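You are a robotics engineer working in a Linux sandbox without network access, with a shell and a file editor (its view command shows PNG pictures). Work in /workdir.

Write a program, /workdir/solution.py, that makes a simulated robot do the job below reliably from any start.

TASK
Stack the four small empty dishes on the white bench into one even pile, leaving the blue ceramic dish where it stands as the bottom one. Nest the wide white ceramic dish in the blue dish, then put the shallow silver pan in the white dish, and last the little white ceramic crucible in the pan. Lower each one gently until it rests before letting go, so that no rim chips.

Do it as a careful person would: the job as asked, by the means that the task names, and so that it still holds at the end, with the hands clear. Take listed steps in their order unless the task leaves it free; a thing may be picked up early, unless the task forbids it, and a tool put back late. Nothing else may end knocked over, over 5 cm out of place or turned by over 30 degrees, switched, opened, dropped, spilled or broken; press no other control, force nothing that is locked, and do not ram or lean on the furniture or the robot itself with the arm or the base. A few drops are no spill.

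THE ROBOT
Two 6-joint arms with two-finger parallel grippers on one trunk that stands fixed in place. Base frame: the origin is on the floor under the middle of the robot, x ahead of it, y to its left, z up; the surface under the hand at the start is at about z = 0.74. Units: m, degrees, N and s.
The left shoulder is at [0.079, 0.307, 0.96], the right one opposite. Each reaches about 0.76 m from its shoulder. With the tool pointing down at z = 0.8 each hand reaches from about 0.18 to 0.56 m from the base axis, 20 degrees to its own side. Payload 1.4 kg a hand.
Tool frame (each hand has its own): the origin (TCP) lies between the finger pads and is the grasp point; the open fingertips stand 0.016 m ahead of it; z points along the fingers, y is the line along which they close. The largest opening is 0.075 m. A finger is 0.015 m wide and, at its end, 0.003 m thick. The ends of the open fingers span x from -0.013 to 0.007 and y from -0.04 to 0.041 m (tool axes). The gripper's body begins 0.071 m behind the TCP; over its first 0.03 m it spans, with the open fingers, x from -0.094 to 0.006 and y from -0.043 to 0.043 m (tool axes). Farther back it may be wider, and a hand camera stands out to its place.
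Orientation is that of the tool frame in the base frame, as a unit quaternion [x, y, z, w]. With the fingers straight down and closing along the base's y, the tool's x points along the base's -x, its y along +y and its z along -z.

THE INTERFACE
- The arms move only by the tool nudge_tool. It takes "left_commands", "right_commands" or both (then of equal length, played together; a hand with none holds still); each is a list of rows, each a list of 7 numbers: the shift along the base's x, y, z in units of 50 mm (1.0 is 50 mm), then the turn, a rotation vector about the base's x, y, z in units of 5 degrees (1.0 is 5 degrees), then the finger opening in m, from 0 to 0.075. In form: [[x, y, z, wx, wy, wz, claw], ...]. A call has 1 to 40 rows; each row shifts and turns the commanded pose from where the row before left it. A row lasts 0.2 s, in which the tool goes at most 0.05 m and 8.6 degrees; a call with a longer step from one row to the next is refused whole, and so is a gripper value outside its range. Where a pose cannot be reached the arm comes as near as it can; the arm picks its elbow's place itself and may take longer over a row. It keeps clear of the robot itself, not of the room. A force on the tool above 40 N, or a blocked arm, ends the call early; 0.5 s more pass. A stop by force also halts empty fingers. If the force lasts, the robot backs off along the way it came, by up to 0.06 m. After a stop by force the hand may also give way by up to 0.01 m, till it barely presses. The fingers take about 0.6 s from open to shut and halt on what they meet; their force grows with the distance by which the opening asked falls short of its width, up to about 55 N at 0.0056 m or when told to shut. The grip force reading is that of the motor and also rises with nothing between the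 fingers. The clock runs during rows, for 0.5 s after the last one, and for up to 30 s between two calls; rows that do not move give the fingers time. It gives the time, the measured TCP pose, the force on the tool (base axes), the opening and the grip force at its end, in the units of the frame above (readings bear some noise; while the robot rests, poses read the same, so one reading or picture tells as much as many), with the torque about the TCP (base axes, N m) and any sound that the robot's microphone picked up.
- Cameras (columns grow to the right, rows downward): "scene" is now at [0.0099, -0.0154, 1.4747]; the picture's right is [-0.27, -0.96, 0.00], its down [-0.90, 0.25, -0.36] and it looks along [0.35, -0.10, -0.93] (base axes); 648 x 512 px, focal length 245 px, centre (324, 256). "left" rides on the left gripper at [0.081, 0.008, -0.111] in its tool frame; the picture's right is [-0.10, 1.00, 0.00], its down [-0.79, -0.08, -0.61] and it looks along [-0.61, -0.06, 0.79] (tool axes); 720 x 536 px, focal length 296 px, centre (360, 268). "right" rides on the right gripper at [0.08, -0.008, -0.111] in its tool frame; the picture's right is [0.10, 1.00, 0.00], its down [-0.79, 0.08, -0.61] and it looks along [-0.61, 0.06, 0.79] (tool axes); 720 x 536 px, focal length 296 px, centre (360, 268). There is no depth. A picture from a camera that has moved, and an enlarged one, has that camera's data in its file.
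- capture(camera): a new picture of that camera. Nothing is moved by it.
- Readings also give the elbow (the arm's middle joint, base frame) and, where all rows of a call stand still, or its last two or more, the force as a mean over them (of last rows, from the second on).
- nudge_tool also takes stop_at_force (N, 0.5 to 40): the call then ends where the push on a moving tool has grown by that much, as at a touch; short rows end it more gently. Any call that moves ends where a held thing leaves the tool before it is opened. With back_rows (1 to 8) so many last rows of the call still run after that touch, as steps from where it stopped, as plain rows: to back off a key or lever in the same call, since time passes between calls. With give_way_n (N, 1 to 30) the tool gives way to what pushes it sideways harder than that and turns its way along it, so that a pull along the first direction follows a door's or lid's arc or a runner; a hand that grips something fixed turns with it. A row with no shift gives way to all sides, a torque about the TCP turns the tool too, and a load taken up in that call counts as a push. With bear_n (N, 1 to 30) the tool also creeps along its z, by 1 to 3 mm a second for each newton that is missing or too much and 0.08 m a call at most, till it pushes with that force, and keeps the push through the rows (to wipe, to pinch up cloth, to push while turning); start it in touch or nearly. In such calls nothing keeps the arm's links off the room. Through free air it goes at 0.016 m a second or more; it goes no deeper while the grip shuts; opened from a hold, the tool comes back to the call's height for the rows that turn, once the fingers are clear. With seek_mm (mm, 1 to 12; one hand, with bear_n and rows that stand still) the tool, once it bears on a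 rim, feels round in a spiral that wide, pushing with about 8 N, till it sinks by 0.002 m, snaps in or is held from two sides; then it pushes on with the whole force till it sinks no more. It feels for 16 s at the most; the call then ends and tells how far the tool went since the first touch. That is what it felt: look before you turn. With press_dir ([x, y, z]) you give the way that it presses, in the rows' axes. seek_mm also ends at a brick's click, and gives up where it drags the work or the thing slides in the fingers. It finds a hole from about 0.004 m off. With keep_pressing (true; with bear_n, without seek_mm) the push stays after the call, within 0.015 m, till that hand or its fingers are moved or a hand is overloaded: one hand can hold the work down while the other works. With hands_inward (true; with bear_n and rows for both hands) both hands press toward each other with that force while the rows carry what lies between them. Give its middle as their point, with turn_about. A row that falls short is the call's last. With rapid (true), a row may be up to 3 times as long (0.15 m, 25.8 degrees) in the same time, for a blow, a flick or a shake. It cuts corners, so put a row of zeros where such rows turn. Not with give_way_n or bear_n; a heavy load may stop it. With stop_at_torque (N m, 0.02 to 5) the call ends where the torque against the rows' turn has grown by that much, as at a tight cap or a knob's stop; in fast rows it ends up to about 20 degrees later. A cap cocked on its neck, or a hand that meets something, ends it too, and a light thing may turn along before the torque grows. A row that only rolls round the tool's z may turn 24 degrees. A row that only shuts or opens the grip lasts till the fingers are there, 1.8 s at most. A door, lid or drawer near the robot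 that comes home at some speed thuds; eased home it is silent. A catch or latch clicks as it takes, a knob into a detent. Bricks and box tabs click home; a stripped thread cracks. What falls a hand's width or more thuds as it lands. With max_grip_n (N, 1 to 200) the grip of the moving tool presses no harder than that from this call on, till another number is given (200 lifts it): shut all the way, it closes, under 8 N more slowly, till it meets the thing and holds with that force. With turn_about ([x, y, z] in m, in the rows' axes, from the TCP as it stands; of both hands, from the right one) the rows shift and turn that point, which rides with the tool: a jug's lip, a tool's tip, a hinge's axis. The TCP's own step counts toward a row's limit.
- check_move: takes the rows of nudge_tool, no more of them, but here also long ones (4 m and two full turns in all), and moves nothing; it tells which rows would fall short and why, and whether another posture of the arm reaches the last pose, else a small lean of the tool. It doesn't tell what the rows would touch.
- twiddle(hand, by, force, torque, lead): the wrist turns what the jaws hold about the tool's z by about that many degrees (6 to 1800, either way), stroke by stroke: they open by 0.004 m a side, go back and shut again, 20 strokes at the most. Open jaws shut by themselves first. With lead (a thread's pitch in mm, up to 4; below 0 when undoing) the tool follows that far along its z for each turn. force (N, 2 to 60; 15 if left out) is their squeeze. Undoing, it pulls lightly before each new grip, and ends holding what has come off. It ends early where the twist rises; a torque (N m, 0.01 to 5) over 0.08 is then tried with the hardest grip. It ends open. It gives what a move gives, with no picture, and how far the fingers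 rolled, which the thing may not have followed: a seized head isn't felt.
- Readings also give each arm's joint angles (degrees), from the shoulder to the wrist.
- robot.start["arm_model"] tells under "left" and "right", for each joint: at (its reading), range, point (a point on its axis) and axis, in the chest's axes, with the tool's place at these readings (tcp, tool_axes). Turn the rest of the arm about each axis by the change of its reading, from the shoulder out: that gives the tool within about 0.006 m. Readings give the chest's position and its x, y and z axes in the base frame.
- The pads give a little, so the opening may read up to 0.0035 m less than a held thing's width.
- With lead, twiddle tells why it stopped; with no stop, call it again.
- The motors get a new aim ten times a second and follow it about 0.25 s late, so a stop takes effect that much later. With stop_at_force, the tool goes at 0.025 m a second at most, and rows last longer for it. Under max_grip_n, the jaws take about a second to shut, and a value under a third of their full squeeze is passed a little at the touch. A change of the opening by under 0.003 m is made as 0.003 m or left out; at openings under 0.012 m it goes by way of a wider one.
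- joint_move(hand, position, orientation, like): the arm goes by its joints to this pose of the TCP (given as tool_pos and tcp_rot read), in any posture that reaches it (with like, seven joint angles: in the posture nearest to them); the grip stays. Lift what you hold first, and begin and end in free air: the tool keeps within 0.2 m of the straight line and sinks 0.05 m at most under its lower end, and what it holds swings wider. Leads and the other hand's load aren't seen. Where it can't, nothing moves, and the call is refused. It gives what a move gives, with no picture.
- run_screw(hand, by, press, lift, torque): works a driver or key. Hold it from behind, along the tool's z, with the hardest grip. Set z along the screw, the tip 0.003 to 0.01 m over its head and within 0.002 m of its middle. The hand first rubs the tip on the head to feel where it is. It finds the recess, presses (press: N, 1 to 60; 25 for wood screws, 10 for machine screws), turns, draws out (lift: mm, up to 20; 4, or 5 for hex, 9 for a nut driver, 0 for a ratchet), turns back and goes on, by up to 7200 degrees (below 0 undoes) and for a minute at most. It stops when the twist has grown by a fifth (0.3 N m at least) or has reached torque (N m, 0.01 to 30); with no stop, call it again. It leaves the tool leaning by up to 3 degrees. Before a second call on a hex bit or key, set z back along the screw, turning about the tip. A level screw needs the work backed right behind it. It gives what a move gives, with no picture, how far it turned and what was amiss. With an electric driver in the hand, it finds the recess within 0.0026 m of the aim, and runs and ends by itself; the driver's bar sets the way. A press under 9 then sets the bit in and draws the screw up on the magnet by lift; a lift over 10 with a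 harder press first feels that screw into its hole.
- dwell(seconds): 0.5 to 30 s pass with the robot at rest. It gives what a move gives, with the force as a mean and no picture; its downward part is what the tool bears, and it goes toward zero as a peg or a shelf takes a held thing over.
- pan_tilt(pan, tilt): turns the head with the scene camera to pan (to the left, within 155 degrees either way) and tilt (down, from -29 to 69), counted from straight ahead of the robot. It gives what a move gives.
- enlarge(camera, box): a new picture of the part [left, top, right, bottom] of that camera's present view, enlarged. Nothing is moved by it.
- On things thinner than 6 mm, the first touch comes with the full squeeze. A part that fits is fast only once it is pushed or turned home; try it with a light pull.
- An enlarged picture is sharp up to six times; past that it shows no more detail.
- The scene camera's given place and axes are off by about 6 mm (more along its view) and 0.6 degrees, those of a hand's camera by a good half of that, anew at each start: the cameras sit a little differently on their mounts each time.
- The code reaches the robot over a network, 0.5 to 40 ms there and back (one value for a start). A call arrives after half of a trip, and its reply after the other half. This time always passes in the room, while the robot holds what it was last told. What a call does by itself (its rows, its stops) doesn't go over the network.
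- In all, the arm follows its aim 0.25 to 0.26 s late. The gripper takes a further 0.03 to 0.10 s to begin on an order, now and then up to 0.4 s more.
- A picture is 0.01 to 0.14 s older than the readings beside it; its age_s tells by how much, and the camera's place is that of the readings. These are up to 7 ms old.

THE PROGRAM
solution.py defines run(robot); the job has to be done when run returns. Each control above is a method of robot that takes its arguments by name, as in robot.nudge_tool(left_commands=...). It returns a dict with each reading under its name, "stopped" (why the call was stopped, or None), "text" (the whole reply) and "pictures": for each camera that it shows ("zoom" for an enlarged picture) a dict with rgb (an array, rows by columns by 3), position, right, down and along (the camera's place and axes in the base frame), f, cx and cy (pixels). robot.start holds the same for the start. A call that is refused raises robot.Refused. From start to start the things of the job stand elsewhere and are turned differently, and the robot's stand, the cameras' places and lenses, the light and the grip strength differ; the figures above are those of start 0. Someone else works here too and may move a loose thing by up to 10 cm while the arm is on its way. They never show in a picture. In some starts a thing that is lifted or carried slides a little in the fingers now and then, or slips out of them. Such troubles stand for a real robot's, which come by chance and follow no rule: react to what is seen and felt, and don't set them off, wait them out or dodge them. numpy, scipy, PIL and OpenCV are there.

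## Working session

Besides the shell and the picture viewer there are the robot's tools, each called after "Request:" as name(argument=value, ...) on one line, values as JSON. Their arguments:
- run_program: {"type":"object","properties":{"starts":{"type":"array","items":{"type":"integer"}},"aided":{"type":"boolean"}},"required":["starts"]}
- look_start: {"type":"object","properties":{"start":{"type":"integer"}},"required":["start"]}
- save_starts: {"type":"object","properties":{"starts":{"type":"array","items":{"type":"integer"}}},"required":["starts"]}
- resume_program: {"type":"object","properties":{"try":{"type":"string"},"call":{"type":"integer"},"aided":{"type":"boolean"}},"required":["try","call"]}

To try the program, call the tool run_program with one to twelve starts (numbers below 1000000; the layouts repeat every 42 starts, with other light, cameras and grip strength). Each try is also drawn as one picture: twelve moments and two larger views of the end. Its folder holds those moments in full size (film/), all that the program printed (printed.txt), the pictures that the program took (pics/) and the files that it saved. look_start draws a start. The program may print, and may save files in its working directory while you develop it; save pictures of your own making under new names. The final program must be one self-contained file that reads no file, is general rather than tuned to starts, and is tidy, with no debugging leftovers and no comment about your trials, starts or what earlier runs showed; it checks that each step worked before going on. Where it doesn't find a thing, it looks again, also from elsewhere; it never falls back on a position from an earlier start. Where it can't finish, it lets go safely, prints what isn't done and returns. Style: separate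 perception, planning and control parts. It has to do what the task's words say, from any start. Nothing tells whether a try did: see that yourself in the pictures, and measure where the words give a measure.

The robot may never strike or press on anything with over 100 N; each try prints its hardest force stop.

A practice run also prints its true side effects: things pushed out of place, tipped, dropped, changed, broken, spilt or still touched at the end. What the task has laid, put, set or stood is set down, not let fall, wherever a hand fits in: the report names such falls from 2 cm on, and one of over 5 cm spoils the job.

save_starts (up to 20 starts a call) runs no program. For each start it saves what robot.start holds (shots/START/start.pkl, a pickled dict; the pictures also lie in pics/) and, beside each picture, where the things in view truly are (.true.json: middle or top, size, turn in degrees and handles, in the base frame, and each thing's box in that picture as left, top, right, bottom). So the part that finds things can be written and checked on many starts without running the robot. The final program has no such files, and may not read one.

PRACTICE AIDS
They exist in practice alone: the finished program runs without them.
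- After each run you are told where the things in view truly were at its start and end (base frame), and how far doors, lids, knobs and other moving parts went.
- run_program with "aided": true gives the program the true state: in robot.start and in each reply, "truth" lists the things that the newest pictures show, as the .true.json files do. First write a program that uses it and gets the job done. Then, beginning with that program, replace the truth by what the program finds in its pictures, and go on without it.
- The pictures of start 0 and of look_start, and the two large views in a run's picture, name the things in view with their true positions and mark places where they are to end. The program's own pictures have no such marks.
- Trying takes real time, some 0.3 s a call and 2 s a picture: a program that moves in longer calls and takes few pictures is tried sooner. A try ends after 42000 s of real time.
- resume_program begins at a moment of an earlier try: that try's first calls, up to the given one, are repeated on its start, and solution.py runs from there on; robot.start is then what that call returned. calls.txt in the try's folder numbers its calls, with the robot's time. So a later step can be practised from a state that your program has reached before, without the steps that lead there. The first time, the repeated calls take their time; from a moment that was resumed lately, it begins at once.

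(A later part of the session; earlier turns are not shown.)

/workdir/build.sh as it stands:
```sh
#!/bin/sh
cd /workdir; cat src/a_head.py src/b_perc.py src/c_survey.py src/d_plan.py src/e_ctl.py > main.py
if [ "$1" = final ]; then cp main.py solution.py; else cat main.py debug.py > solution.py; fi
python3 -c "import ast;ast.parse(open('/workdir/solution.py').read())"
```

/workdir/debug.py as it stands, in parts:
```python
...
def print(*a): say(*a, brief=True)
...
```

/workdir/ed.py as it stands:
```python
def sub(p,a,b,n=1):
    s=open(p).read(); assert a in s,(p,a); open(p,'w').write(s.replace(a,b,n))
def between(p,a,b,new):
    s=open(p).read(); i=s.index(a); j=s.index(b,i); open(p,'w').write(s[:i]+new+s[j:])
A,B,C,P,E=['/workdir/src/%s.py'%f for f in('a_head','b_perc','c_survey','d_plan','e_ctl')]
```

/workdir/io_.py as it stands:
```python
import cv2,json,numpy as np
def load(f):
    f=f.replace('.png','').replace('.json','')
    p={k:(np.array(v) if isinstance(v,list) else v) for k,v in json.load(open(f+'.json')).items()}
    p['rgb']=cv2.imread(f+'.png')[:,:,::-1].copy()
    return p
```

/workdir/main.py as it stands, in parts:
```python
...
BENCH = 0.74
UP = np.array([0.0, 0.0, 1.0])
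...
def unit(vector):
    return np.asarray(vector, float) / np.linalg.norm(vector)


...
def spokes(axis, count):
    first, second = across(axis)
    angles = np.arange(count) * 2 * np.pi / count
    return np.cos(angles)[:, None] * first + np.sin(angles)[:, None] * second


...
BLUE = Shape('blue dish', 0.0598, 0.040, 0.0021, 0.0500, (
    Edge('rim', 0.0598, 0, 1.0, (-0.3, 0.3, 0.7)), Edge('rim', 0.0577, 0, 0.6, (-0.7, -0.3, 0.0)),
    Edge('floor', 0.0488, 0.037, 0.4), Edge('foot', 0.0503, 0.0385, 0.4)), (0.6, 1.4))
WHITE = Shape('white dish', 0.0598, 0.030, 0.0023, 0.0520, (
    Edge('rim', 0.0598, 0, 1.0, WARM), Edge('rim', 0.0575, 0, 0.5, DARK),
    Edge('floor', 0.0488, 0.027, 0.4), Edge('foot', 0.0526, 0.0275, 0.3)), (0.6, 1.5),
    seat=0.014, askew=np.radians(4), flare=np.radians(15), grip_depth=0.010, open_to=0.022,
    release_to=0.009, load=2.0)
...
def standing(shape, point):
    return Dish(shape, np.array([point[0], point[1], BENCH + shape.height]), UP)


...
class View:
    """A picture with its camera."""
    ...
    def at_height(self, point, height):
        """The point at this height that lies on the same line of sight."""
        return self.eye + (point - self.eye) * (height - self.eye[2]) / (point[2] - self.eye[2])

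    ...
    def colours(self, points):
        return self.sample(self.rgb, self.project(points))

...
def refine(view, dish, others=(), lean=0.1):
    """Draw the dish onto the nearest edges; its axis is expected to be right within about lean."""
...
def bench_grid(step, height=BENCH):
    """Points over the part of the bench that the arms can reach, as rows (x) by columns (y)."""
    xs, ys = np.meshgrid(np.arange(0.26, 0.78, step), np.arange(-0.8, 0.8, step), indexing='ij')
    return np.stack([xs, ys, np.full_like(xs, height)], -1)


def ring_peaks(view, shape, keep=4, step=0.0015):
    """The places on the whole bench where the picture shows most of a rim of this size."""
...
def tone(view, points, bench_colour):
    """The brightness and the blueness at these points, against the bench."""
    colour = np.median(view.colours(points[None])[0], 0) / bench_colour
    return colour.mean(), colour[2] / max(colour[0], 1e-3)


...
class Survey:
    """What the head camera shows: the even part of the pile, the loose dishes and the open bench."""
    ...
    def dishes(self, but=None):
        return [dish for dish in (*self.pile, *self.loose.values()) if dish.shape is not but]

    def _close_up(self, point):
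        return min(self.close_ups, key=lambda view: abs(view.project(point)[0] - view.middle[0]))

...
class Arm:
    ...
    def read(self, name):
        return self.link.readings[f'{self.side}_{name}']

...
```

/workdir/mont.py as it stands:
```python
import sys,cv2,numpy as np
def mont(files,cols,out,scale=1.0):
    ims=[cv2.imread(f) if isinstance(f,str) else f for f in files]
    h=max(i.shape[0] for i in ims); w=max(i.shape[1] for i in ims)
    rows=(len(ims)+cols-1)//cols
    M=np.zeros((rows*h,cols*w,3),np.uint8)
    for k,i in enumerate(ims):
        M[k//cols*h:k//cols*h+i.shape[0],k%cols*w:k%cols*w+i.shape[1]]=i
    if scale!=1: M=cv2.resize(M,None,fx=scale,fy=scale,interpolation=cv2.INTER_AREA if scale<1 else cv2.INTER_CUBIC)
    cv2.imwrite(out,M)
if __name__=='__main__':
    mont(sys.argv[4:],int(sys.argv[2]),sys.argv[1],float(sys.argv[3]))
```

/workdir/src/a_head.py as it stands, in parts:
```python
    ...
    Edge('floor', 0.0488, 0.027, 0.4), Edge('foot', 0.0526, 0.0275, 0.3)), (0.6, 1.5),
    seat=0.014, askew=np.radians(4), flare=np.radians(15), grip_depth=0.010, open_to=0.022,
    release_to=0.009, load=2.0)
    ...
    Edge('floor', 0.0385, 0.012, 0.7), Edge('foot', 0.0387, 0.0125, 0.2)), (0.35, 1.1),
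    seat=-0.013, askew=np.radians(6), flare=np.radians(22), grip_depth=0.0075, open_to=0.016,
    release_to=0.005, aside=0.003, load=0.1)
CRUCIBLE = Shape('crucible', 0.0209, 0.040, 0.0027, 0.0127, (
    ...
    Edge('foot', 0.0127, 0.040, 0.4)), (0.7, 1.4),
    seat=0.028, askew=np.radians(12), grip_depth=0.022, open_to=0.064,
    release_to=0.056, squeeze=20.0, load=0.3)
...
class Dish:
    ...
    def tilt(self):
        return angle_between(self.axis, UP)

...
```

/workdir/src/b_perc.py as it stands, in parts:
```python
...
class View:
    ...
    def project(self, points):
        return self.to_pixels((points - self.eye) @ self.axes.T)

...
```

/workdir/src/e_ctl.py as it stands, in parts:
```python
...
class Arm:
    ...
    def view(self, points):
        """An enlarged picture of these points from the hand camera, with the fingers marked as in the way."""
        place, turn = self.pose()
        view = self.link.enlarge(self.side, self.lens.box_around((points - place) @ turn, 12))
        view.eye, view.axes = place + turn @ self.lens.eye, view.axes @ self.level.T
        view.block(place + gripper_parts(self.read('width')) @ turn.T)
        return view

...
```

View /workdir/v/m.png

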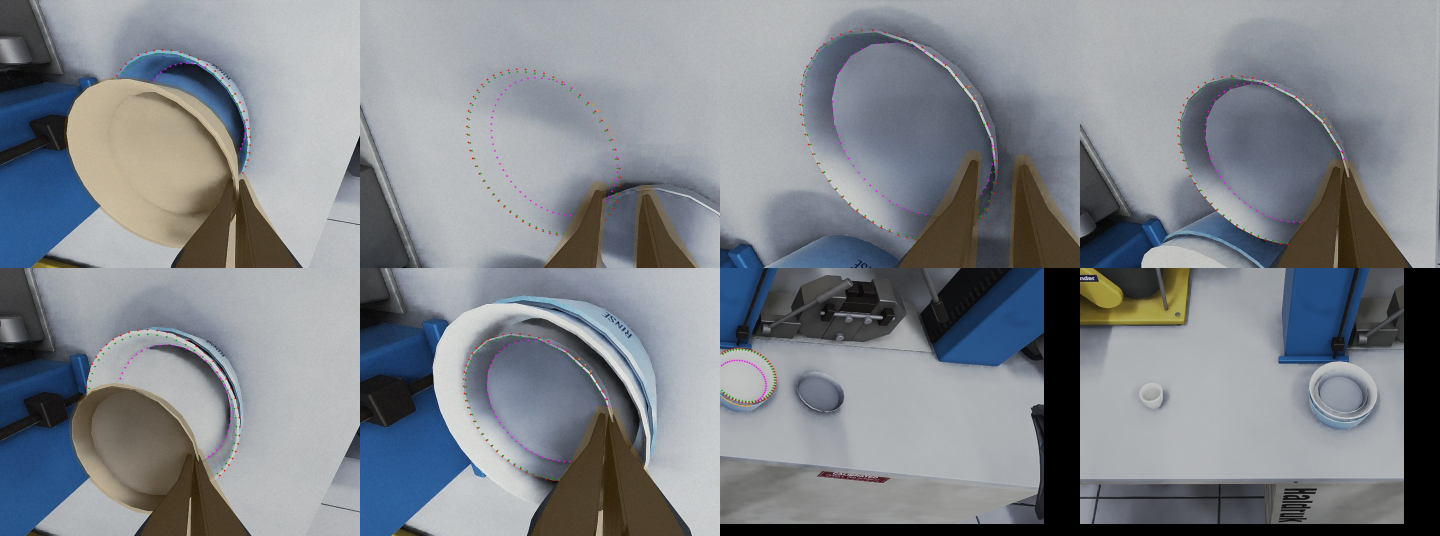

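```bash
cd /workdir; cat > t9.py <<'E'
exec(open('main.py').read())
import sys,glob
from io_ import load
np.set_printoptions(precision=2,suppress=True,linewidth=200)
def views(run):
    for f in sorted(glob.glob(f'runs/{run}/pics/*_scene.png'))[1:]:
        n=int(f.split('/')[-1][:3]); yield n,View(load(f)),[View(load(f'runs/{run}/pics/{n+k:03d}_zoom')) for k in(1,2,3)]
if __name__=='__main__':
  for n,w,cs in views(sys.argv[1]):
    S=Survey.__new__(Survey); S.wide,S.close_ups=w,cs; S.grid=bench_grid(S.STEP); S.pile=[];S.loose={}
    m=S.grid[(np.abs(S.grid[..., 0] - 0.48) < 0.06) & (np.abs(S.grid[..., 1]) < 0.4)]; S.bench_colour=np.median(w.colours(m[None])[0],0)
    print(n)
    for sh in(BLUE,WHITE):
        res=[]
        for k,v in enumerate(cs):
            for p in ring_peaks(v,sh):
                d=refine(v,p,lean=.02)
                if d.score>.35:
                    rings=np.concatenate([spokes(d.axis,24)*s for s in(.3,.6,.85)]); b=standing(BLUE,v.at_height(d.centre,BENCH+.055)); r=spokes(UP,72); near=r[r@unit((v.eye-b.centre)*[1,1,0])>.7]
                    print('  ',sh.name[:3],k,round(d.score,2),d.centre,np.array(tone(v,d.centre+sh.radius*rings,S.bench_colour)),'wall',np.array([tone(v,b.centre+near*(.0598-.0098*t)-UP*.04*t,S.bench_colour)[1] for t in(0,.25,.5,.75)]))
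E
python3 t9.py 010_start21; python3 - <<'E'
import pickle,numpy as np
np.set_printoptions(precision=2,suppress=True,linewidth=200,sign='+',floatmode='fixed')
for e in pickle.load(open('/workdir/runs/010_start21/log.pkl','rb')):
    if e['kind']=='creep': print(e['n'],(e['held'] or '-')[:1],'moved',np.degrees(e['q']-e['q0']),'lead',np.degrees(e['aim']-e['q']))
E
```

```text
4
   blu 1 0.69 [ 0.47 -0.18  0.77] [0.87 1.53] wall [1.41 1.24 1.1  1.08]
   blu 1 0.5 [0.49 0.01 0.77] [1.12 0.95] wall [1.06 1.04 1.02 1.  ]
   blu 2 0.66 [ 0.47 -0.18  0.77] [0.9  1.44] wall [1.36 1.22 1.08 1.06]
   whi 1 0.63 [ 0.47 -0.18  0.78] [0.87 1.53] wall [1.4  1.22 1.1  1.08]
   whi 1 0.57 [0.49 0.01 0.77] [1.12 0.95] wall [1.06 1.04 1.02 1.  ]
   whi 2 0.59 [ 0.47 -0.18  0.78] [0.9  1.44] wall [1.35 1.2  1.08 1.05]
57
   blu 1 0.51 [ 0.47 -0.18  0.79] [1.09 0.97] wall [1.18 1.35 1.39 1.42]
   blu 1 0.39 [ 0.46 -0.17  0.79] [1.09 0.97] wall [1.41 1.31 1.13 1.09]
   blu 2 0.49 [ 0.47 -0.18  0.8 ] [1.09 0.97] wall [1.16 1.34 1.38 1.44]
   whi 1 0.59 [ 0.47 -0.18  0.79] [1.09 0.97] wall [1.18 1.35 1.39 1.42]
   whi 1 0.41 [ 0.46 -0.17  0.79] [1.09 0.97] wall [1.43 1.3  1.13 1.09]
   whi 2 0.56 [ 0.47 -0.18  0.8 ] [1.09 0.97] wall [1.17 1.34 1.38 1.44]
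   whi 2 0.35 [ 0.46 -0.17  0.78] [1.09 0.97] wall [1.37 1.3  1.19 1.11]
70
   blu 1 0.52 [ 0.47 -0.18  0.79] [1.09 0.97] wall [1.21 1.36 1.38 1.41]
   blu 1 0.39 [ 0.46 -0.17  0.79] [1.09 0.97] wall [1.39 1.29 1.13 1.09]
   blu 2 0.51 [ 0.46 -0.18  0.79] [1.09 0.97] wall [1.19 1.35 1.37 1.41]
   blu 2 0.39 [ 0.46 -0.17  0.79] [1.09 0.97] wall [1.43 1.3  1.12 1.09]
   whi 1 0.59 [ 0.46 -0.18  0.79] [1.09 0.97] wall [1.21 1.36 1.38 1.41]
   whi 1 0.42 [ 0.46 -0.17  0.79] [1.09 0.97] wall [1.38 1.3  1.13 1.1 ]
   whi 2 0.59 [ 0.46 -0.18  0.79] [1.09 0.97] wall [1.18 1.35 1.37 1.41]
   whi 2 0.41 [ 0.46 -0.17  0.79] [1.09 0.97] wall [1.43 1.28 1.13 1.09]
75
   blu 1 0.51 [ 0.47 -0.18  0.79] [1.09 0.97] wall [1.23 1.33 1.38 1.42]
   blu 1 0.39 [ 0.46 -0.17  0.79] [1.09 0.97] wall [1.44 1.39 1.16 1.1 ]
   blu 2 0.5 [ 0.47 -0.18  0.79] [1.09 0.97] wall [1.19 1.37 1.39 1.42]
   blu 2 0.4 [ 0.45 -0.17  0.81] [1.09 0.97] wall [1.4  1.41 1.29 1.11]
   whi 1 0.59 [ 0.47 -0.18  0.79] [1.09 0.97] wall [1.23 1.33 1.38 1.42]
   whi 1 0.39 [ 0.46 -0.17  0.79] [1.09 0.97] wall [1.39 1.36 1.13 1.09]
   whi 2 0.57 [ 0.47 -0.18  0.8 ] [1.09 0.97] wall [1.18 1.37 1.39 1.42]
   whi 2 0.38 [ 0.46 -0.17  0.79] [1.09 0.97] wall [1.43 1.36 1.12 1.1 ]
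80
   blu 1 0.51 [ 0.47 -0.18  0.79] [1.09 0.97] wall [1.18 1.36 1.4  1.41]
   blu 1 0.4 [ 0.46 -0.17  0.8 ] [1.09 0.97] wall [1.43 1.38 1.17 1.1 ]
   blu 2 0.49 [ 0.47 -0.18  0.8 ] [1.09 0.97] wall [1.16 1.35 1.4  1.46]
   whi 1 0.59 [ 0.47 -0.18  0.79] [1.09 0.97] wall [1.18 1.36 1.4  1.41]
   whi 1 0.4 [ 0.46 -0.17  0.79] [1.09 0.97] wall [1.43 1.3  1.12 1.1 ]
   whi 2 0.56 [ 0.47 -0.18  0.8 ] [1.09 0.97] wall [1.15 1.35 1.4  1.45]
   whi 2 0.35 [ 0.47 -0.18  0.78] [1.09 0.97] wall [1.41 1.34 1.16 1.1 ]
128
   blu 1 0.63 [ 0.47 -0.18  0.79] [0.89 1.07] wall [1.19 1.34 1.37 1.4 ]
   blu 1 0.46 [ 0.46 -0.17  0.79] [0.88 1.07] wall [1.39 1.27 1.13 1.1 ]
   blu 2 0.63 [ 0.47 -0.18  0.79] [0.89 1.08] wall [1.21 1.36 1.37 1.42]
   blu 2 0.47 [ 0.46 -0.17  0.79] [0.88 1.08] wall [1.4  1.28 1.11 1.09]
   whi 0 0.35 [0.71 0.32 0.76] [0.5  0.34] wall [0.99 0.96 1.06 1.07]
   whi 1 0.7 [ 0.46 -0.18  0.79] [0.89 1.07] wall [1.19 1.34 1.37 1.4 ]
   whi 1 0.49 [ 0.46 -0.18  0.78] [0.88 1.07] wall [1.42 1.25 1.11 1.08]
   whi 2 0.7 [ 0.46 -0.18  0.79] [0.89 1.08] wall [1.21 1.36 1.37 1.42]
   whi 2 0.5 [ 0.46 -0.18  0.78] [0.89 1.08] wall [1.4  1.21 1.1  1.09]
133
   blu 1 0.63 [ 0.47 -0.18  0.79] [0.89 1.07] wall [1.19 1.32 1.38 1.4 ]
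   blu 1 0.46 [ 0.46 -0.17  0.79] [0.88 1.08] wall [1.4  1.33 1.13 1.09]
   blu 2 0.62 [ 0.47 -0.18  0.79] [0.89 1.07] wall [1.18 1.35 1.38 1.43]
   blu 2 0.44 [ 0.46 -0.18  0.78] [0.88 1.08] wall [1.43 1.25 1.1  1.09]
   whi 1 0.7 [ 0.47 -0.18  0.79] [0.89 1.07] wall [1.19 1.32 1.38 1.4 ]
   whi 1 0.49 [ 0.47 -0.18  0.78] [0.88 1.08] wall [1.39 1.18 1.1  1.08]
   whi 2 0.69 [ 0.47 -0.18  0.8 ] [0.89 1.07] wall [1.19 1.35 1.38 1.43]
   whi 2 0.48 [ 0.47 -0.18  0.77] [0.87 1.08] wall [1.39 1.19 1.1  1.08]
   whi 2 0.52 [ 0.51 -0.2   0.73] [0.88 1.08] wall [1.26 1.2  1.24 1.37]
15 - moved [+0.90 +6.89 -2.92 -3.62 -1.60 +1.50] lead [+0.34 +0.67 -0.57 +0.02 -0.47 +0.12]
17 - moved [-0.35 +3.78 -1.50 -2.19 -0.31 -0.80] lead [-0.32 +0.70 +0.20 -0.58 -0.16 -0.39]
18 - moved [-0.18 +0.07 +1.22 -1.22 +0.38 -0.30] lead [-0.14 +0.63 +0.12 +0.08 +0.42 -0.10]
19 - moved [+0.36 -0.02 +0.18 +0.29 +0.12 +0.30] lead [+0.19 +0.65 -0.43 +0.83 +0.31 +0.23]
21 - moved [-0.26 -0.02 -0.36 +0.95 -0.51 +0.31] lead [-0.19 -0.78 -0.45 +0.04 -0.17 -0.08]
22 - moved [+0.15 -0.09 -0.42 -0.53 +0.51 -0.01] lead [+0.17 -0.87 -0.03 -0.15 +0.20 -0.07]
23 - moved [+0.04 -0.09 +0.38 -0.13 -0.12 -0.00] lead [+0.13 -0.86 +0.11 -0.26 -0.28 -0.07]
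26 w moved [+0.05 -1.97 -1.65 +3.64 +0.08 +0.01] lead [+0.12 -0.95 -0.49 +0.76 -0.38 -0.08]
30 w moved [-1.34 -0.51 +0.74 -1.66 +0.12 -1.60] lead [-0.29 -0.90 +0.83 -0.42 -0.39 -0.63]
31 w moved [-0.16 -0.08 +0.69 -0.52 -0.12 -0.10] lead [-0.25 -0.82 +0.85 -0.07 -0.39 -0.53]
32 w moved [+0.06 +1.81 +1.42 -2.38 +0.02 +0.00] lead [-0.30 +0.48 +0.53 +0.12 -0.41 -0.53]
33 w moved [-0.15 -0.31 -0.49 +0.51 -0.22 -0.10] lead [-0.16 -0.82 -0.32 +0.45 -0.18 -0.44]
35 w moved [+0.32 +1.73 +1.42 -3.30 +0.23 -0.00] lead [+0.10 +0.60 +0.63 -0.09 +0.20 -0.43]
37 w moved [+0.26 +0.51 +0.57 -1.08 +0.19 +0.50] lead [+0.07 +0.64 +0.55 -0.06 +0.01 +0.03]
38 w moved [-0.02 +0.35 +0.31 -0.91 -0.00 -0.00] lead [+0.09 +0.71 +0.44 +0.23 +0.01 +0.04]
39 w moved [+0.10 +0.33 -0.01 -0.12 +0.09 +0.10] lead [-0.01 +0.79 +0.45 -0.27 -0.08 -0.06]
40 w moved [-0.29 -0.07 +0.09 -0.08 +0.01 -0.10] lead [-0.07 +1.29 +0.75 -0.80 -0.08 +0.04]
44 - moved [+0.67 -6.05 -0.28 +6.40 +0.00 +0.80] lead [+0.01 -0.74 -0.37 +0.35 +0.09 -0.02]
54 - moved [ +2.28  +8.04  +3.77 -11.30  +0.62  +2.20] lead [+0.28 +0.42 +0.46 -0.39 +0.22 -0.03]
55 - moved [+0.28 -0.19 -0.25 -0.27 +0.01 +0.20] lead [+0.18 -0.82 -0.26 -0.41 +0.21 -0.24]
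75 - moved [ +3.95  +9.78  +2.73 -10.57  +1.14  +3.30] lead [+0.01 +0.65 +0.50 -0.64 +0.24 -0.17]
77 - moved [-0.98 +7.50 -0.72 -7.52 -0.32 -1.20] lead [-0.49 +0.25 -0.32 +0.17 -0.44 -0.55]
78 - moved [-0.26 -0.44 -0.18 +0.54 -0.14 -0.10] lead [-0.46 -0.77 -0.14 +0.72 -0.29 -0.45]
79 - moved [-0.22 -0.21 +0.21 +0.71 -0.08 -0.10] lead [-0.23 -0.56 +0.40 +0.28 -0.21 -0.35]
82 p moved [-0.06 -5.57 -1.45 +7.16 -0.18 +0.19] lead [-0.24 -0.65 -0.04 +0.12 -0.20 -0.45]
86 p moved [-0.97 +0.38 +0.69 -0.64 +0.37 -1.60] lead [-0.28 +0.14 +1.07 -0.72 +0.37 -0.69]
87 p moved [+0.27 +1.40 +1.32 -2.88 +0.41 -0.20] lead [-0.10 -0.08 +1.46 -1.29 -0.04 -0.49]
89 p moved [-0.09 +2.73 +3.06 -7.00 -0.39 +0.10] lead [-0.29 +0.35 +1.31 -1.45 -0.32 -0.59]
90 p moved [-0.07 +0.63 -0.25 -0.98 -0.11 +0.01] lead [-0.22 +0.15 +0.06 -0.63 -0.20 -0.59]
91 p moved [-0.08 -0.05 -0.32 +0.90 +0.20 -0.30] lead [-0.14 -0.81 +0.38 +0.03 +0.40 -0.29]
93 p moved [-0.26 -0.11 -0.25 +0.97 -0.58 -0.01] lead [-0.35 -0.98 -0.16 +0.67 -0.29 -0.29]
94 p moved [-0.11 -0.05 -0.19 +0.69 -0.10 -0.00] lead [-0.23 -1.08 -0.20 +0.62 -0.19 -0.29]
95 p moved [-0.04 -0.06 -0.04 +0.13 -0.03 -0.09] lead [-0.20 -1.12 -0.16 +0.49 -0.16 -0.19]
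97 p moved [-0.16 +0.37 +0.39 -0.60 -0.21 +0.00] lead [-0.03 +0.16 +1.04 -0.82 +0.05 -0.20]
98 p moved [+0.11 +0.10 +0.34 -0.75 +0.03 +0.09] lead [-0.04 +0.50 +0.70 -0.68 +0.02 -0.28]
99 p moved [+0.08 +0.66 -0.78 -0.08 -0.02 +0.01] lead [-0.12 +0.28 +0.32 -1.21 +0.04 -0.29]
100 p moved [-0.03 +0.06 +0.67 -1.07 +0.41 -0.10] lead [-0.09 +0.67 +1.31 -0.73 -0.36 -0.20]
101 p moved [+0.05 +0.02 +0.12 -0.29 +0.12 +0.10] lead [-0.13 +1.09 +1.35 -1.05 -0.64 -0.29]
105 - moved [+0.33 -6.56 +1.21 +6.39 -0.12 +0.40] lead [+0.32 -0.90 +0.60 +0.27 +0.02 +0.14]
```

```bash
cd /workdir; python3 - <<'E'
from ed import *
sub(C,"abs(view.project(point)[0] - view.middle[0])","abs(view.project(point)[0] - view.rgb.shape[1] / 2)")
sub(A,"seat=0.014,","seat=0.015,"); sub(A,"seat=-0.013,","seat=-0.012,"); sub(A,"flare=np.radians(22)","flare=np.radians(19)"); sub(A,"aside=0.003","aside=0.002")
sub(A,"seat=0.028","seat=0.027")
E
./build.sh; cat > t10.py <<'E'
from t9 import *
for run in sys.argv[1:]:
  for n,w,cs in views(run):
    try: S=Survey(w,cs); print(run,n,len(S.pile),' | '.join(f'{d.shape.name[:3]} {d.score:.2f} {(d.centre*1000).round()} {np.degrees(d.tilt()):.0f}' for d in S.dishes()))
    except Trouble as t: print(run,n,t)
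E
python3 t10.py 010_start21
```

```text
010_start21 4 1 blu 0.69 [ 465. -175.  780.] 0 | whi 0.57 [490.   7. 770.] 0 | pan 0.59 [ 469. -334.  754.] 0 | cru 0.66 [469. 167. 780.] 0
010_start21 57 2 blu 0.00 [ 467. -176.  780.] 0 | whi 0.59 [ 467. -176.  795.] 0 | pan 0.58 [ 470. -334.  754.] 0 | cru 0.64 [470. 167. 780.] 0
010_start21 70 2 blu 0.00 [ 464. -176.  780.] 0 | whi 0.59 [ 464. -176.  795.] 0 | pan 0.61 [ 400. -289.  753.] 0 | cru 0.63 [468. 167. 780.] 0
010_start21 75 2 blu 0.00 [ 466. -176.  780.] 0 | whi 0.59 [ 466. -176.  795.] 0 | pan 0.61 [ 401. -289.  754.] 0 | cru 0.64 [469. 167. 780.] 0
010_start21 80 2 blu 0.00 [ 467. -176.  780.] 0 | whi 0.59 [ 467. -176.  795.] 0 | pan 0.61 [ 403. -289.  754.] 0 | cru 0.64 [470. 167. 780.] 0
010_start21 128 3 blu 0.00 [ 464. -176.  780.] 0 | whi 0.70 [ 464. -176.  795.] 0 | pan 0.59 [ 467. -177.  783.] 0 | cru 0.63 [468. 167. 780.] 0
010_start21 133 3 blu 0.00 [ 466. -176.  780.] 0 | whi 0.70 [ 466. -176.  795.] 0 | pan 0.61 [ 469. -177.  783.] 0 | cru 0.63 [469. 167. 780.] 0
```

Request:
run_program(starts=[21,0], aided=true)

```text
start 21: the program ran to its end; ended at 124 s after 111 calls; force stops 0; side effects: kept pan is still touched; picture: runs/011_start21/film.png
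truly, at the start (base frame, m): etching dish middle [0.494, 0.019, 0.755], turned 123.0 degrees; rinsing dish middle [0.469, -0.165, 0.76], turned -33.0 degrees; weighing pan middle [0.472, -0.324, 0.748], turned 133.0 degrees; crucible middle [0.473, 0.18, 0.76], turned -20.0 degrees; lower grip lever middle [0.592, -0.281, 0.872], turned to 0.0 degrees (shut 0.0, open 55.0); sanding disc middle [0.635, 0.395, 0.965], turned to 0.0 degrees (shut 0.0, open 360.0); upper left grip jaw middle [0.638, -0.364, 0.995], slid to 0.0 (shut 0.0, open 0.003); upper right grip jaw middle [0.638, -0.395, 0.995], slid to 0.0 (shut 0.0, open 0.003); upper grip lever middle [0.592, -0.478, 0.922], turned to 0.0 degrees (shut 0.0, open 55.0); crosshead middle [0.642, -0.385, 1.219], slid to -0.0 (shut 0.0, open 0.28); belt tension lever middle [0.692, 0.205, 0.944], turned to -0.0 degrees (shut 0.0, open 40.0)
truly, at the end (base frame, m): etching dish middle [0.471, -0.165, 0.781], turned 128.0 degrees; rinsing dish middle [0.47, -0.165, 0.76], turned -33.0 degrees; weighing pan middle [0.199, -0.485, 0.968], turned 53.0 degrees; crucible middle [0.473, 0.18, 0.76], turned -20.0 degrees; upper grip lever middle [0.592, -0.478, 0.922], turned to 0.0 degrees (shut 0.0, open 55.0); sanding disc middle [0.635, 0.395, 0.965], turned to 0.0 degrees (shut 0.0, open 360.0); upper right grip jaw middle [0.638, -0.395, 0.995], slid to 0.0 (shut 0.0, open 0.003); lower grip lever middle [0.592, -0.281, 0.872], turned to 0.0 degrees (shut 0.0, open 55.0)
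truly, parts that move: lower grip lever turns from 0 (shut) to 55 (open) degrees: 0 at the start, 0 to 0 on the way, 0 at the end; sanding disc turns from 0 (shut) to 360 (open) degrees: 0 at the start, 0 to 0 on the way, 0 at the end; upper left grip jaw slides from 0 (shut) to 3 (open) mm: 0 at the start, 0 to 0 on the way, 0 at the end; upper right grip jaw slides from 0 (shut) to 3 (open) mm: 0 at the start, 0 to 0 on the way, 0 at the end; upper grip lever turns from 0 (shut) to 55 (open) degrees: 0 at the start, 0 to 0 on the way, 0 at the end; crosshead slides from 0 (shut) to 280 (open) mm: -0 at the start, -0 to -0 on the way, -0 at the end; belt tension lever turns from 0 (shut) to 40 (open) degrees: -0 at the start, -0 to -0 on the way, -0 at the end; lower right grip jaw slides from 0 (shut) to 3 (open) mm: 0 at the start, 0 to 0 on the way, 0 at the end
 91 Looking again: the pan is not in sight.
 96 Looking again: the pan is not in sight.
101 Looking again: the pan is not in sight.
106 Looking again: the pan is not in sight.
111 Not done, not in the pile: pan, crucible.

start 0: the program ran to its end; ended at 107 s after 102 calls; force stops 0; side effects: none; picture: runs/011_start0/film.png
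truly, at the start (base frame, m): etching dish middle [0.402, 0.08, 0.755], turned 170.0 degrees; rinsing dish middle [0.486, -0.155, 0.76], turned -118.0 degrees; weighing pan middle [0.375, -0.393, 0.748], turned -153.0 degrees; crucible middle [0.465, 0.193, 0.76], turned 143.0 degrees; lower grip lever middle [0.592, -0.231, 0.872], turned to 0.0 degrees (shut 0.0, open 55.0); upper left grip jaw middle [0.638, -0.314, 0.995], slid to 0.0 (shut 0.0, open 0.003); upper right grip jaw middle [0.638, -0.345, 0.995], slid to 0.0 (shut 0.0, open 0.003); sanding disc middle [0.635, 0.445, 0.965], turned to 0.0 degrees (shut 0.0, open 360.0); upper grip lever middle [0.592, -0.428, 0.922], turned to 0.0 degrees (shut 0.0, open 55.0); lower left grip jaw middle [0.638, -0.314, 0.859], slid to 0.0 (shut 0.0, open 0.003); belt sander power switch middle [0.67, 0.445, 0.799], turned to -0.0 degrees (shut 0.0, open 24.0); crosshead middle [0.642, -0.335, 1.219], slid to -0.0 (shut 0.0, open 0.28); belt tension lever middle [0.692, 0.255, 0.944], turned to -0.0 degrees (shut 0.0, open 40.0)
truly, at the end (base frame, m): etching dish middle [0.487, -0.155, 0.779], turned 167.0 degrees; rinsing dish middle [0.487, -0.155, 0.76], turned -118.0 degrees; weighing pan middle [0.375, -0.393, 0.748], turned -153.0 degrees; crucible middle [0.465, 0.193, 0.76], turned 143.0 degrees; upper grip lever middle [0.592, -0.428, 0.922], turned to 0.0 degrees (shut 0.0, open 55.0); crosshead down button middle [0.512, -0.742, 0.998], slid to -0.0 (shut 0.0, open 0.004); crosshead up button middle [0.512, -0.742, 1.04], slid to -0.0 (shut 0.0, open 0.004); tensile test button middle [0.512, -0.742, 0.945], slid to -0.0 (shut 0.0, open 0.004); sanding disc middle [0.635, 0.445, 0.965], turned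 to 0.0 degrees (shut 0.0, open 360.0)
truly, parts that move: lower grip lever turns from 0 (shut) to 55 (open) degrees: 0 at the start, 0 to 0 on the way, 0 at the end; upper left grip jaw slides from 0 (shut) to 3 (open) mm: 0 at the start, 0 to 0 on the way, 0 at the end; upper right grip jaw slides from 0 (shut) to 3 (open) mm: 0 at the start, 0 to 0 on the way, 0 at the end; sanding disc turns from 0 (shut) to 360 (open) degrees: 0 at the start, 0 to 0 on the way, 0 at the end; upper grip lever turns from 0 (shut) to 55 (open) degrees: 0 at the start, 0 to 0 on the way, 0 at the end; lower left grip jaw slides from 0 (shut) to 3 (open) mm: 0 at the start, 0 to 0 on the way, 0 at the end; belt sander power switch turns from 0 (shut) to 24 (open) degrees: -0 at the start, -0 to -0 on the way, -0 at the end; crosshead slides from 0 (shut) to 280 (open) mm: -0 at the start, -0 to -0 on the way, -0 at the end
 30 Looking again: the right arm stopped: stopped in row 6 (right hand): the held thing left the tool; the commanded pose is now the measured one.
 82 Looking again: the blue dish is not in sight.
 87 Looking again: the blue dish is not in sight.
 92 Looking again: the blue dish is not in sight.
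 97 Looking again: the blue dish is not in sight.
102 Looking again: the blue dish is not in sight.
102 Not done, not in the pile: white dish, pan, crucible.
```

```bash
cd /workdir; awk '$1>=60 && $1<=92' runs/011_start21/log.txt | cut -c1-150; echo; awk '$1>=20 && $1<=38' runs/011_start0/log.txt | cut -c1-330;  sed -i 's/^if __name__.*/if __name__=="__main__":/; s/for n,w,cs in views(sys.argv\[1\]):/for n,w,cs in list(views(sys.argv[1]))[int(sys.argv[2]):int(sys.argv[3])]:/' t9.py; python3 t9.py 011_start0 0 1; python3 t9.py 011_start0 2 3; R=runs/011_start21; python3 mont.py v/m.png 4 0.5 $(ls $R/f*pan.jpg | awk -F'/f' '$2+0>60 && $2+0<88' | tail -6) runs/011_start0/pics/$(ls runs/011_start0/pics | grep zoom.png | tail -2 | head -1) runs/011_start0/pics/$(ls runs/011_start0/pics | grep zoom.png | tail -1)
```

```text
 60     creep z 762.0 err [1.1 0.6 0.2] [ 0.  -0.2  0.3] F [-2.9, -1.4, 1.7] w 0.0163
 61     creep z 761.1 err [-1.3  0.3 -0.7] [-0.1  0.6  0.3] F [-3.4, 0.4, 1.0] w 0.0163
 62   fit pan 0.61 [ 473.8 -318.   754.1] moved [-0.9 -0.4 -0.6] tilt [ 0.1 -0. ] T[ 472. -324.  748.] foot 0.74 tilt 0
 63   fingers (0.0, 7) 0.0042 59.1
 64     creep z 787.3 err [ 0.3 -1.2  1.2] [-0.  -0.3 -0.3] F [-3.7, -0.2, -1.2] w 0.0042
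 65   fit pan 0.56 [ 470.7 -310.7  778.9] moved [-3.4  8.8 -1.7] tilt [0.9 0.3] T[ 468. -315.  773.] foot 0.764 tilt 1
 65   held [ -5.8 -38.5  22. ] [ -0.2 -19.7] level [-0.1 -0.2 -0. ] 
 67   fit pan 0.61 [ 468.5 -151.7  834.7] moved [-0.3 -0.3  0.4] tilt [ 0.5 -0.6] T[ 467. -159.  828.] foot 0.82 tilt 0
 67   fit white 0.72 [ 470.2 -157.5  795.5] moved [ 3.3 18.1  0.5] tilt [-0.2 -0.7] T[ 469. -165.  781.] foot 0.765 tilt 0
 67   held [ -5.5 -38.4  21.5] [ -0.  -20.2] level [-0.8 -0.   0. ] rel [-1.6  6.3 39.1]
 68     creep z 834.4 err [-0.9 -2.2 -1.4] [-0.5  0.3 -0. ] F [0.1, 1.0, 1.5] w 0.0042
 69     creep z 823.7 err [ 0.1  1.3 -0.1] [-0.2  0.1  0.4] F [-0.7, -1.3, 1.6] w 0.0042
 70     creep z 824.2 err [1.  0.2 0.4] [0.1 0.  0.2] F [1.4, 2.2, -1.0] w 0.0042
 71   fit pan 0.63 [ 472.7 -157.9  817.7] moved [-0.3 -0.2  0.5] tilt [0.2 0.3] T[ 471. -163.  810.] foot 0.802 tilt 1
 71   fit white 0.72 [ 470.7 -159.7  795.8] moved [ 0.7 -1.7  0.5] tilt [-0.  0.] T[ 469. -165.  781.] foot 0.765 tilt 0
 71   held [ -5.3 -38.2  21. ] [ -0.4 -20.3] level [-0.8 -0.   0. ] rel [ 2.   1.9 21.8]
 72     creep z 800.1 err [-1.2  1.3  0.9] [-0.3  0.2  0.2] F [0.0, 0.6, 1.7] w 0.0042
 73     creep z 798.2 err [-0.7  0.4 -1. ] [-0.1  0.1 -0.2] F [0.0, 0.7, 1.7] w 0.0042
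 74     creep z 798.5 err [ 1.  -0.3 -0.7] [ 0.3 -0.3 -0.3] F [4.1, 4.8, -2.9] w 0.0042
 75   fit pan 0.61 [ 474.1 -160.1  792. ] moved [ 0.3  0.1 -0.4] tilt [-0.7  0. ] T[ 472. -165.  785.] foot 0.776 tilt 1
 75   fit white 0.66 [ 471.  -159.9  796.2] moved [ 0.3 -0.2  0.4] tilt [-0.  0.] T[ 469. -165.  781.] foot 0.765 tilt 0
 75   held [ -5.5 -38.4  21.5] [ -0.7 -19.9] level [-0.7  0.   0. ] rel [ 3.2 -0.2 -4.2]
 76     creep z 798.9 err [0.9 0.3 1.6] [-0.2 -0.  -0.2] F [-4.5, -1.9, 0.2] w 0.0042
 77     creep z 794.2 err [-0.1 -0.9 -0.1] [-0.1 -0.1 -0.2] F [0.2, 0.9, 1.3] w 0.0042
 78     creep z 791.3 err [ 0.  -1.2  0. ] [ 0.4 -0.3 -0.2] F [0.8, 1.2, 1.4] w 0.0042
 79     creep z 791.2 err [1.2 1.2 2.9] [ 0.3 -0.4  0.1] F [-5.0, -2.7, 3.5] w 0.0042
 80     creep z 790.9 err [4.7 3.6 5.6] [ 0.7 -0.9  0.2] F [-3.4, -1.8, 2.6] w 0.0042
 81   fit pan 0.61 [ 478.  -156.1  784.5] moved [ 0.2  0.  -0.2] tilt [-1.1 -0.6] T[ 477. -164.  778.] foot 0.769 tilt 2
 81   fit white 0.66 [ 470.1 -157.6  795.4] moved [-0.9  2.3 -0.8] tilt [-0.   0.1] T[ 469. -165.  781.] foot 0.765 tilt 0
 81   held [ -5.5 -38.5  21.7] [ -0.8 -19.7] level [-0.7  0.1  0. ] rel [  7.9   1.6 -10.9]
 83   fingers (0.005, 5) 0.0049 5.3
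 84     creep z 823.0 err [-1.9 -2.  -1.5] [-0.4  0.9  0.2] F [2.7, 0.8, -2.4] w 0.0049
 91   fit white 0.58 [ 466.6 -175.4  793.8] moved [ 0.8 -0.3 -1.2] tilt [-0.4  0.1] T[ 471. -165.  781.] foot 0.765 tilt 0
 91   fit pan 0.32 [ 426.8 -155.7  828.6] moved [-39.1  19.4  45.6] tilt [-0.3 -2.4] T[ 199. -485.  968.] foot 0.939 tilt 20
 91 SURVEY pile 2
 91     blue  0.00 [ 465.8 -175.1  780. ] 0.0 T[ 470. -165.  760.] foot 0.74 tilt 0
 91     white 0.58 [ 465.8 -175.1  795. ] 0.0 T[ 471. -165.  781.] foot 0.765 tilt 0
 91     cruci 0.63 [467.7 167.1 780. ] 0.0 T[473. 180. 760.] foot 0.74 tilt 0
 91 Looking again: the pan is not in sight.

 20     creep z 773.6 err [ 0.8  2.  -0.3] [ 0.3 -0.2  0.1] F [-0.2, 2.4, 1.2] w 0.0231
 21     creep z 772.8 err [-1.5 -2.5 -1.1] [-0.6  0.3  0.1] F [2.0, 4.0, -1.5] w 0.0231
 22   fit white 0.53 [406.7  70.3 769.2] moved [ 2.2 -2.   0.2] tilt [-0.1 -0. ] T[402.  80. 755.] foot 0.74 tilt 0
 23     creep z 772.6 err [ 0.6 -1.7 -1.4] [-0.5  0.3 -0.2] F [-0.5, 1.6, -1.0] w 0.0231
 24     creep z 773.8 err [-0.5  1.3 -0.2] [-0.1  0.1  0.3] F [0.8, 1.1, -1.1] w 0.0231
 25     creep z 775.5 err [0.8 0.2 1.5] [ 0.2 -0.1  0.2] F [2.9, 4.5, -1.3] w 0.0231
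 26   fit white 0.51 [405.6  71.2 768.9] moved [-1.1  0.9 -0.2] tilt [ 0. -0.] T[402.  80. 755.] foot 0.74 tilt 0
 27   fingers (0.0, 7) 0.0032 54.8
 28 STOP t: 34.7
 29     creep z 844.6 err [1.2 2.8 5.6] [ 1.1 -0.5 -0.1] F [1.7, 1.6, -2.4] w 0.0
 30 Looking again: the right arm stopped: stopped in row 6 (right hand): the held thing left the tool; the commanded pose is now the measured one.
 37   fit white 0.63 [ 482.7 -159.5  780.8] moved [ -0.8   0.4 -14.2] tilt [ 0.1 -0.4] T[407.  88. 755.] foot 0.74 tilt 0
 37 SURVEY pile 1
 37     blue  0.66 [ 483.5 -160.   780. ] 0.0 T[ 486. -155.  760.] foot 0.74 tilt 0
 37     white 0.56 [404.6  83.5 770. ] 0.0 T[407.  88. 755.] foot 0.74 tilt 0
 37     pan 0.57 [ 371.9 -398.6  753.5] 0.0 T[ 375. -393.  748.] foot 0.74 tilt 0
 37     cruci 0.63 [463.4 188.2 780. ] 0.0 T[465. 193. 760.] foot 0.74 tilt 0
 37 PLAN white dish right 0.99 [  0. -15.] [12.  0.] 
4
   blu 0 0.36 [0.43 0.68 0.77] [0.23 0.99] wall [0.81 0.82 0.7  0.72]
   blu 1 0.69 [ 0.48 -0.16  0.78] [0.9  1.32] wall [1.26 1.18 1.02 1.01]
   blu 1 0.52 [0.4  0.08 0.77] [1.08 0.98] wall [1.   0.99 0.99 0.99]
   blu 2 0.62 [ 0.48 -0.16  0.78] [0.94 1.23] wall [1.16 1.14 1.02 1.  ]
   whi 0 0.37 [0.71 0.38 0.77] [0.49 0.3 ] wall [0.74 0.91 0.94 0.96]
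   whi 1 0.67 [ 0.48 -0.16  0.78] [0.9  1.32] wall [1.27 1.13 1.02 1.01]
   whi 1 0.57 [0.4  0.08 0.77] [1.08 0.98] wall [1.   0.99 0.99 0.99]
   whi 2 0.6 [ 0.48 -0.16  0.78] [0.94 1.23] wall [1.17 1.13 1.03 1.  ]
93
   blu 0 0.35 [0.43 0.69 0.77] [0.22 0.95] wall [0.86 0.86 0.75 0.76]
   blu 1 0.51 [ 0.48 -0.16  0.8 ] [1.06 0.99] wall [1.13 1.16 1.17 1.24]
   blu 1 0.4 [ 0.47 -0.16  0.79] [1.07 0.99] wall [1.18 1.2  1.06 1.02]
   blu 2 0.49 [ 0.48 -0.16  0.8 ] [1.06 0.99] wall [1.14 1.18 1.18 1.26]
   whi 0 0.37 [0.71 0.38 0.77] [0.49 0.32] wall [0.88 0.89 0.94 0.97]
   whi 1 0.59 [ 0.48 -0.16  0.8 ] [1.06 0.99] wall [1.14 1.16 1.17 1.24]
   whi 1 0.42 [ 0.48 -0.16  0.79] [1.06 0.99] wall [1.2  1.17 1.03 1.02]
   whi 2 0.56 [ 0.48 -0.16  0.8 ] [1.06 0.99] wall [1.14 1.17 1.18 1.26]
   whi 2 0.37 [ 0.48 -0.16  0.78] [1.06 0.99] wall [1.22 1.16 1.03 1.02]
```

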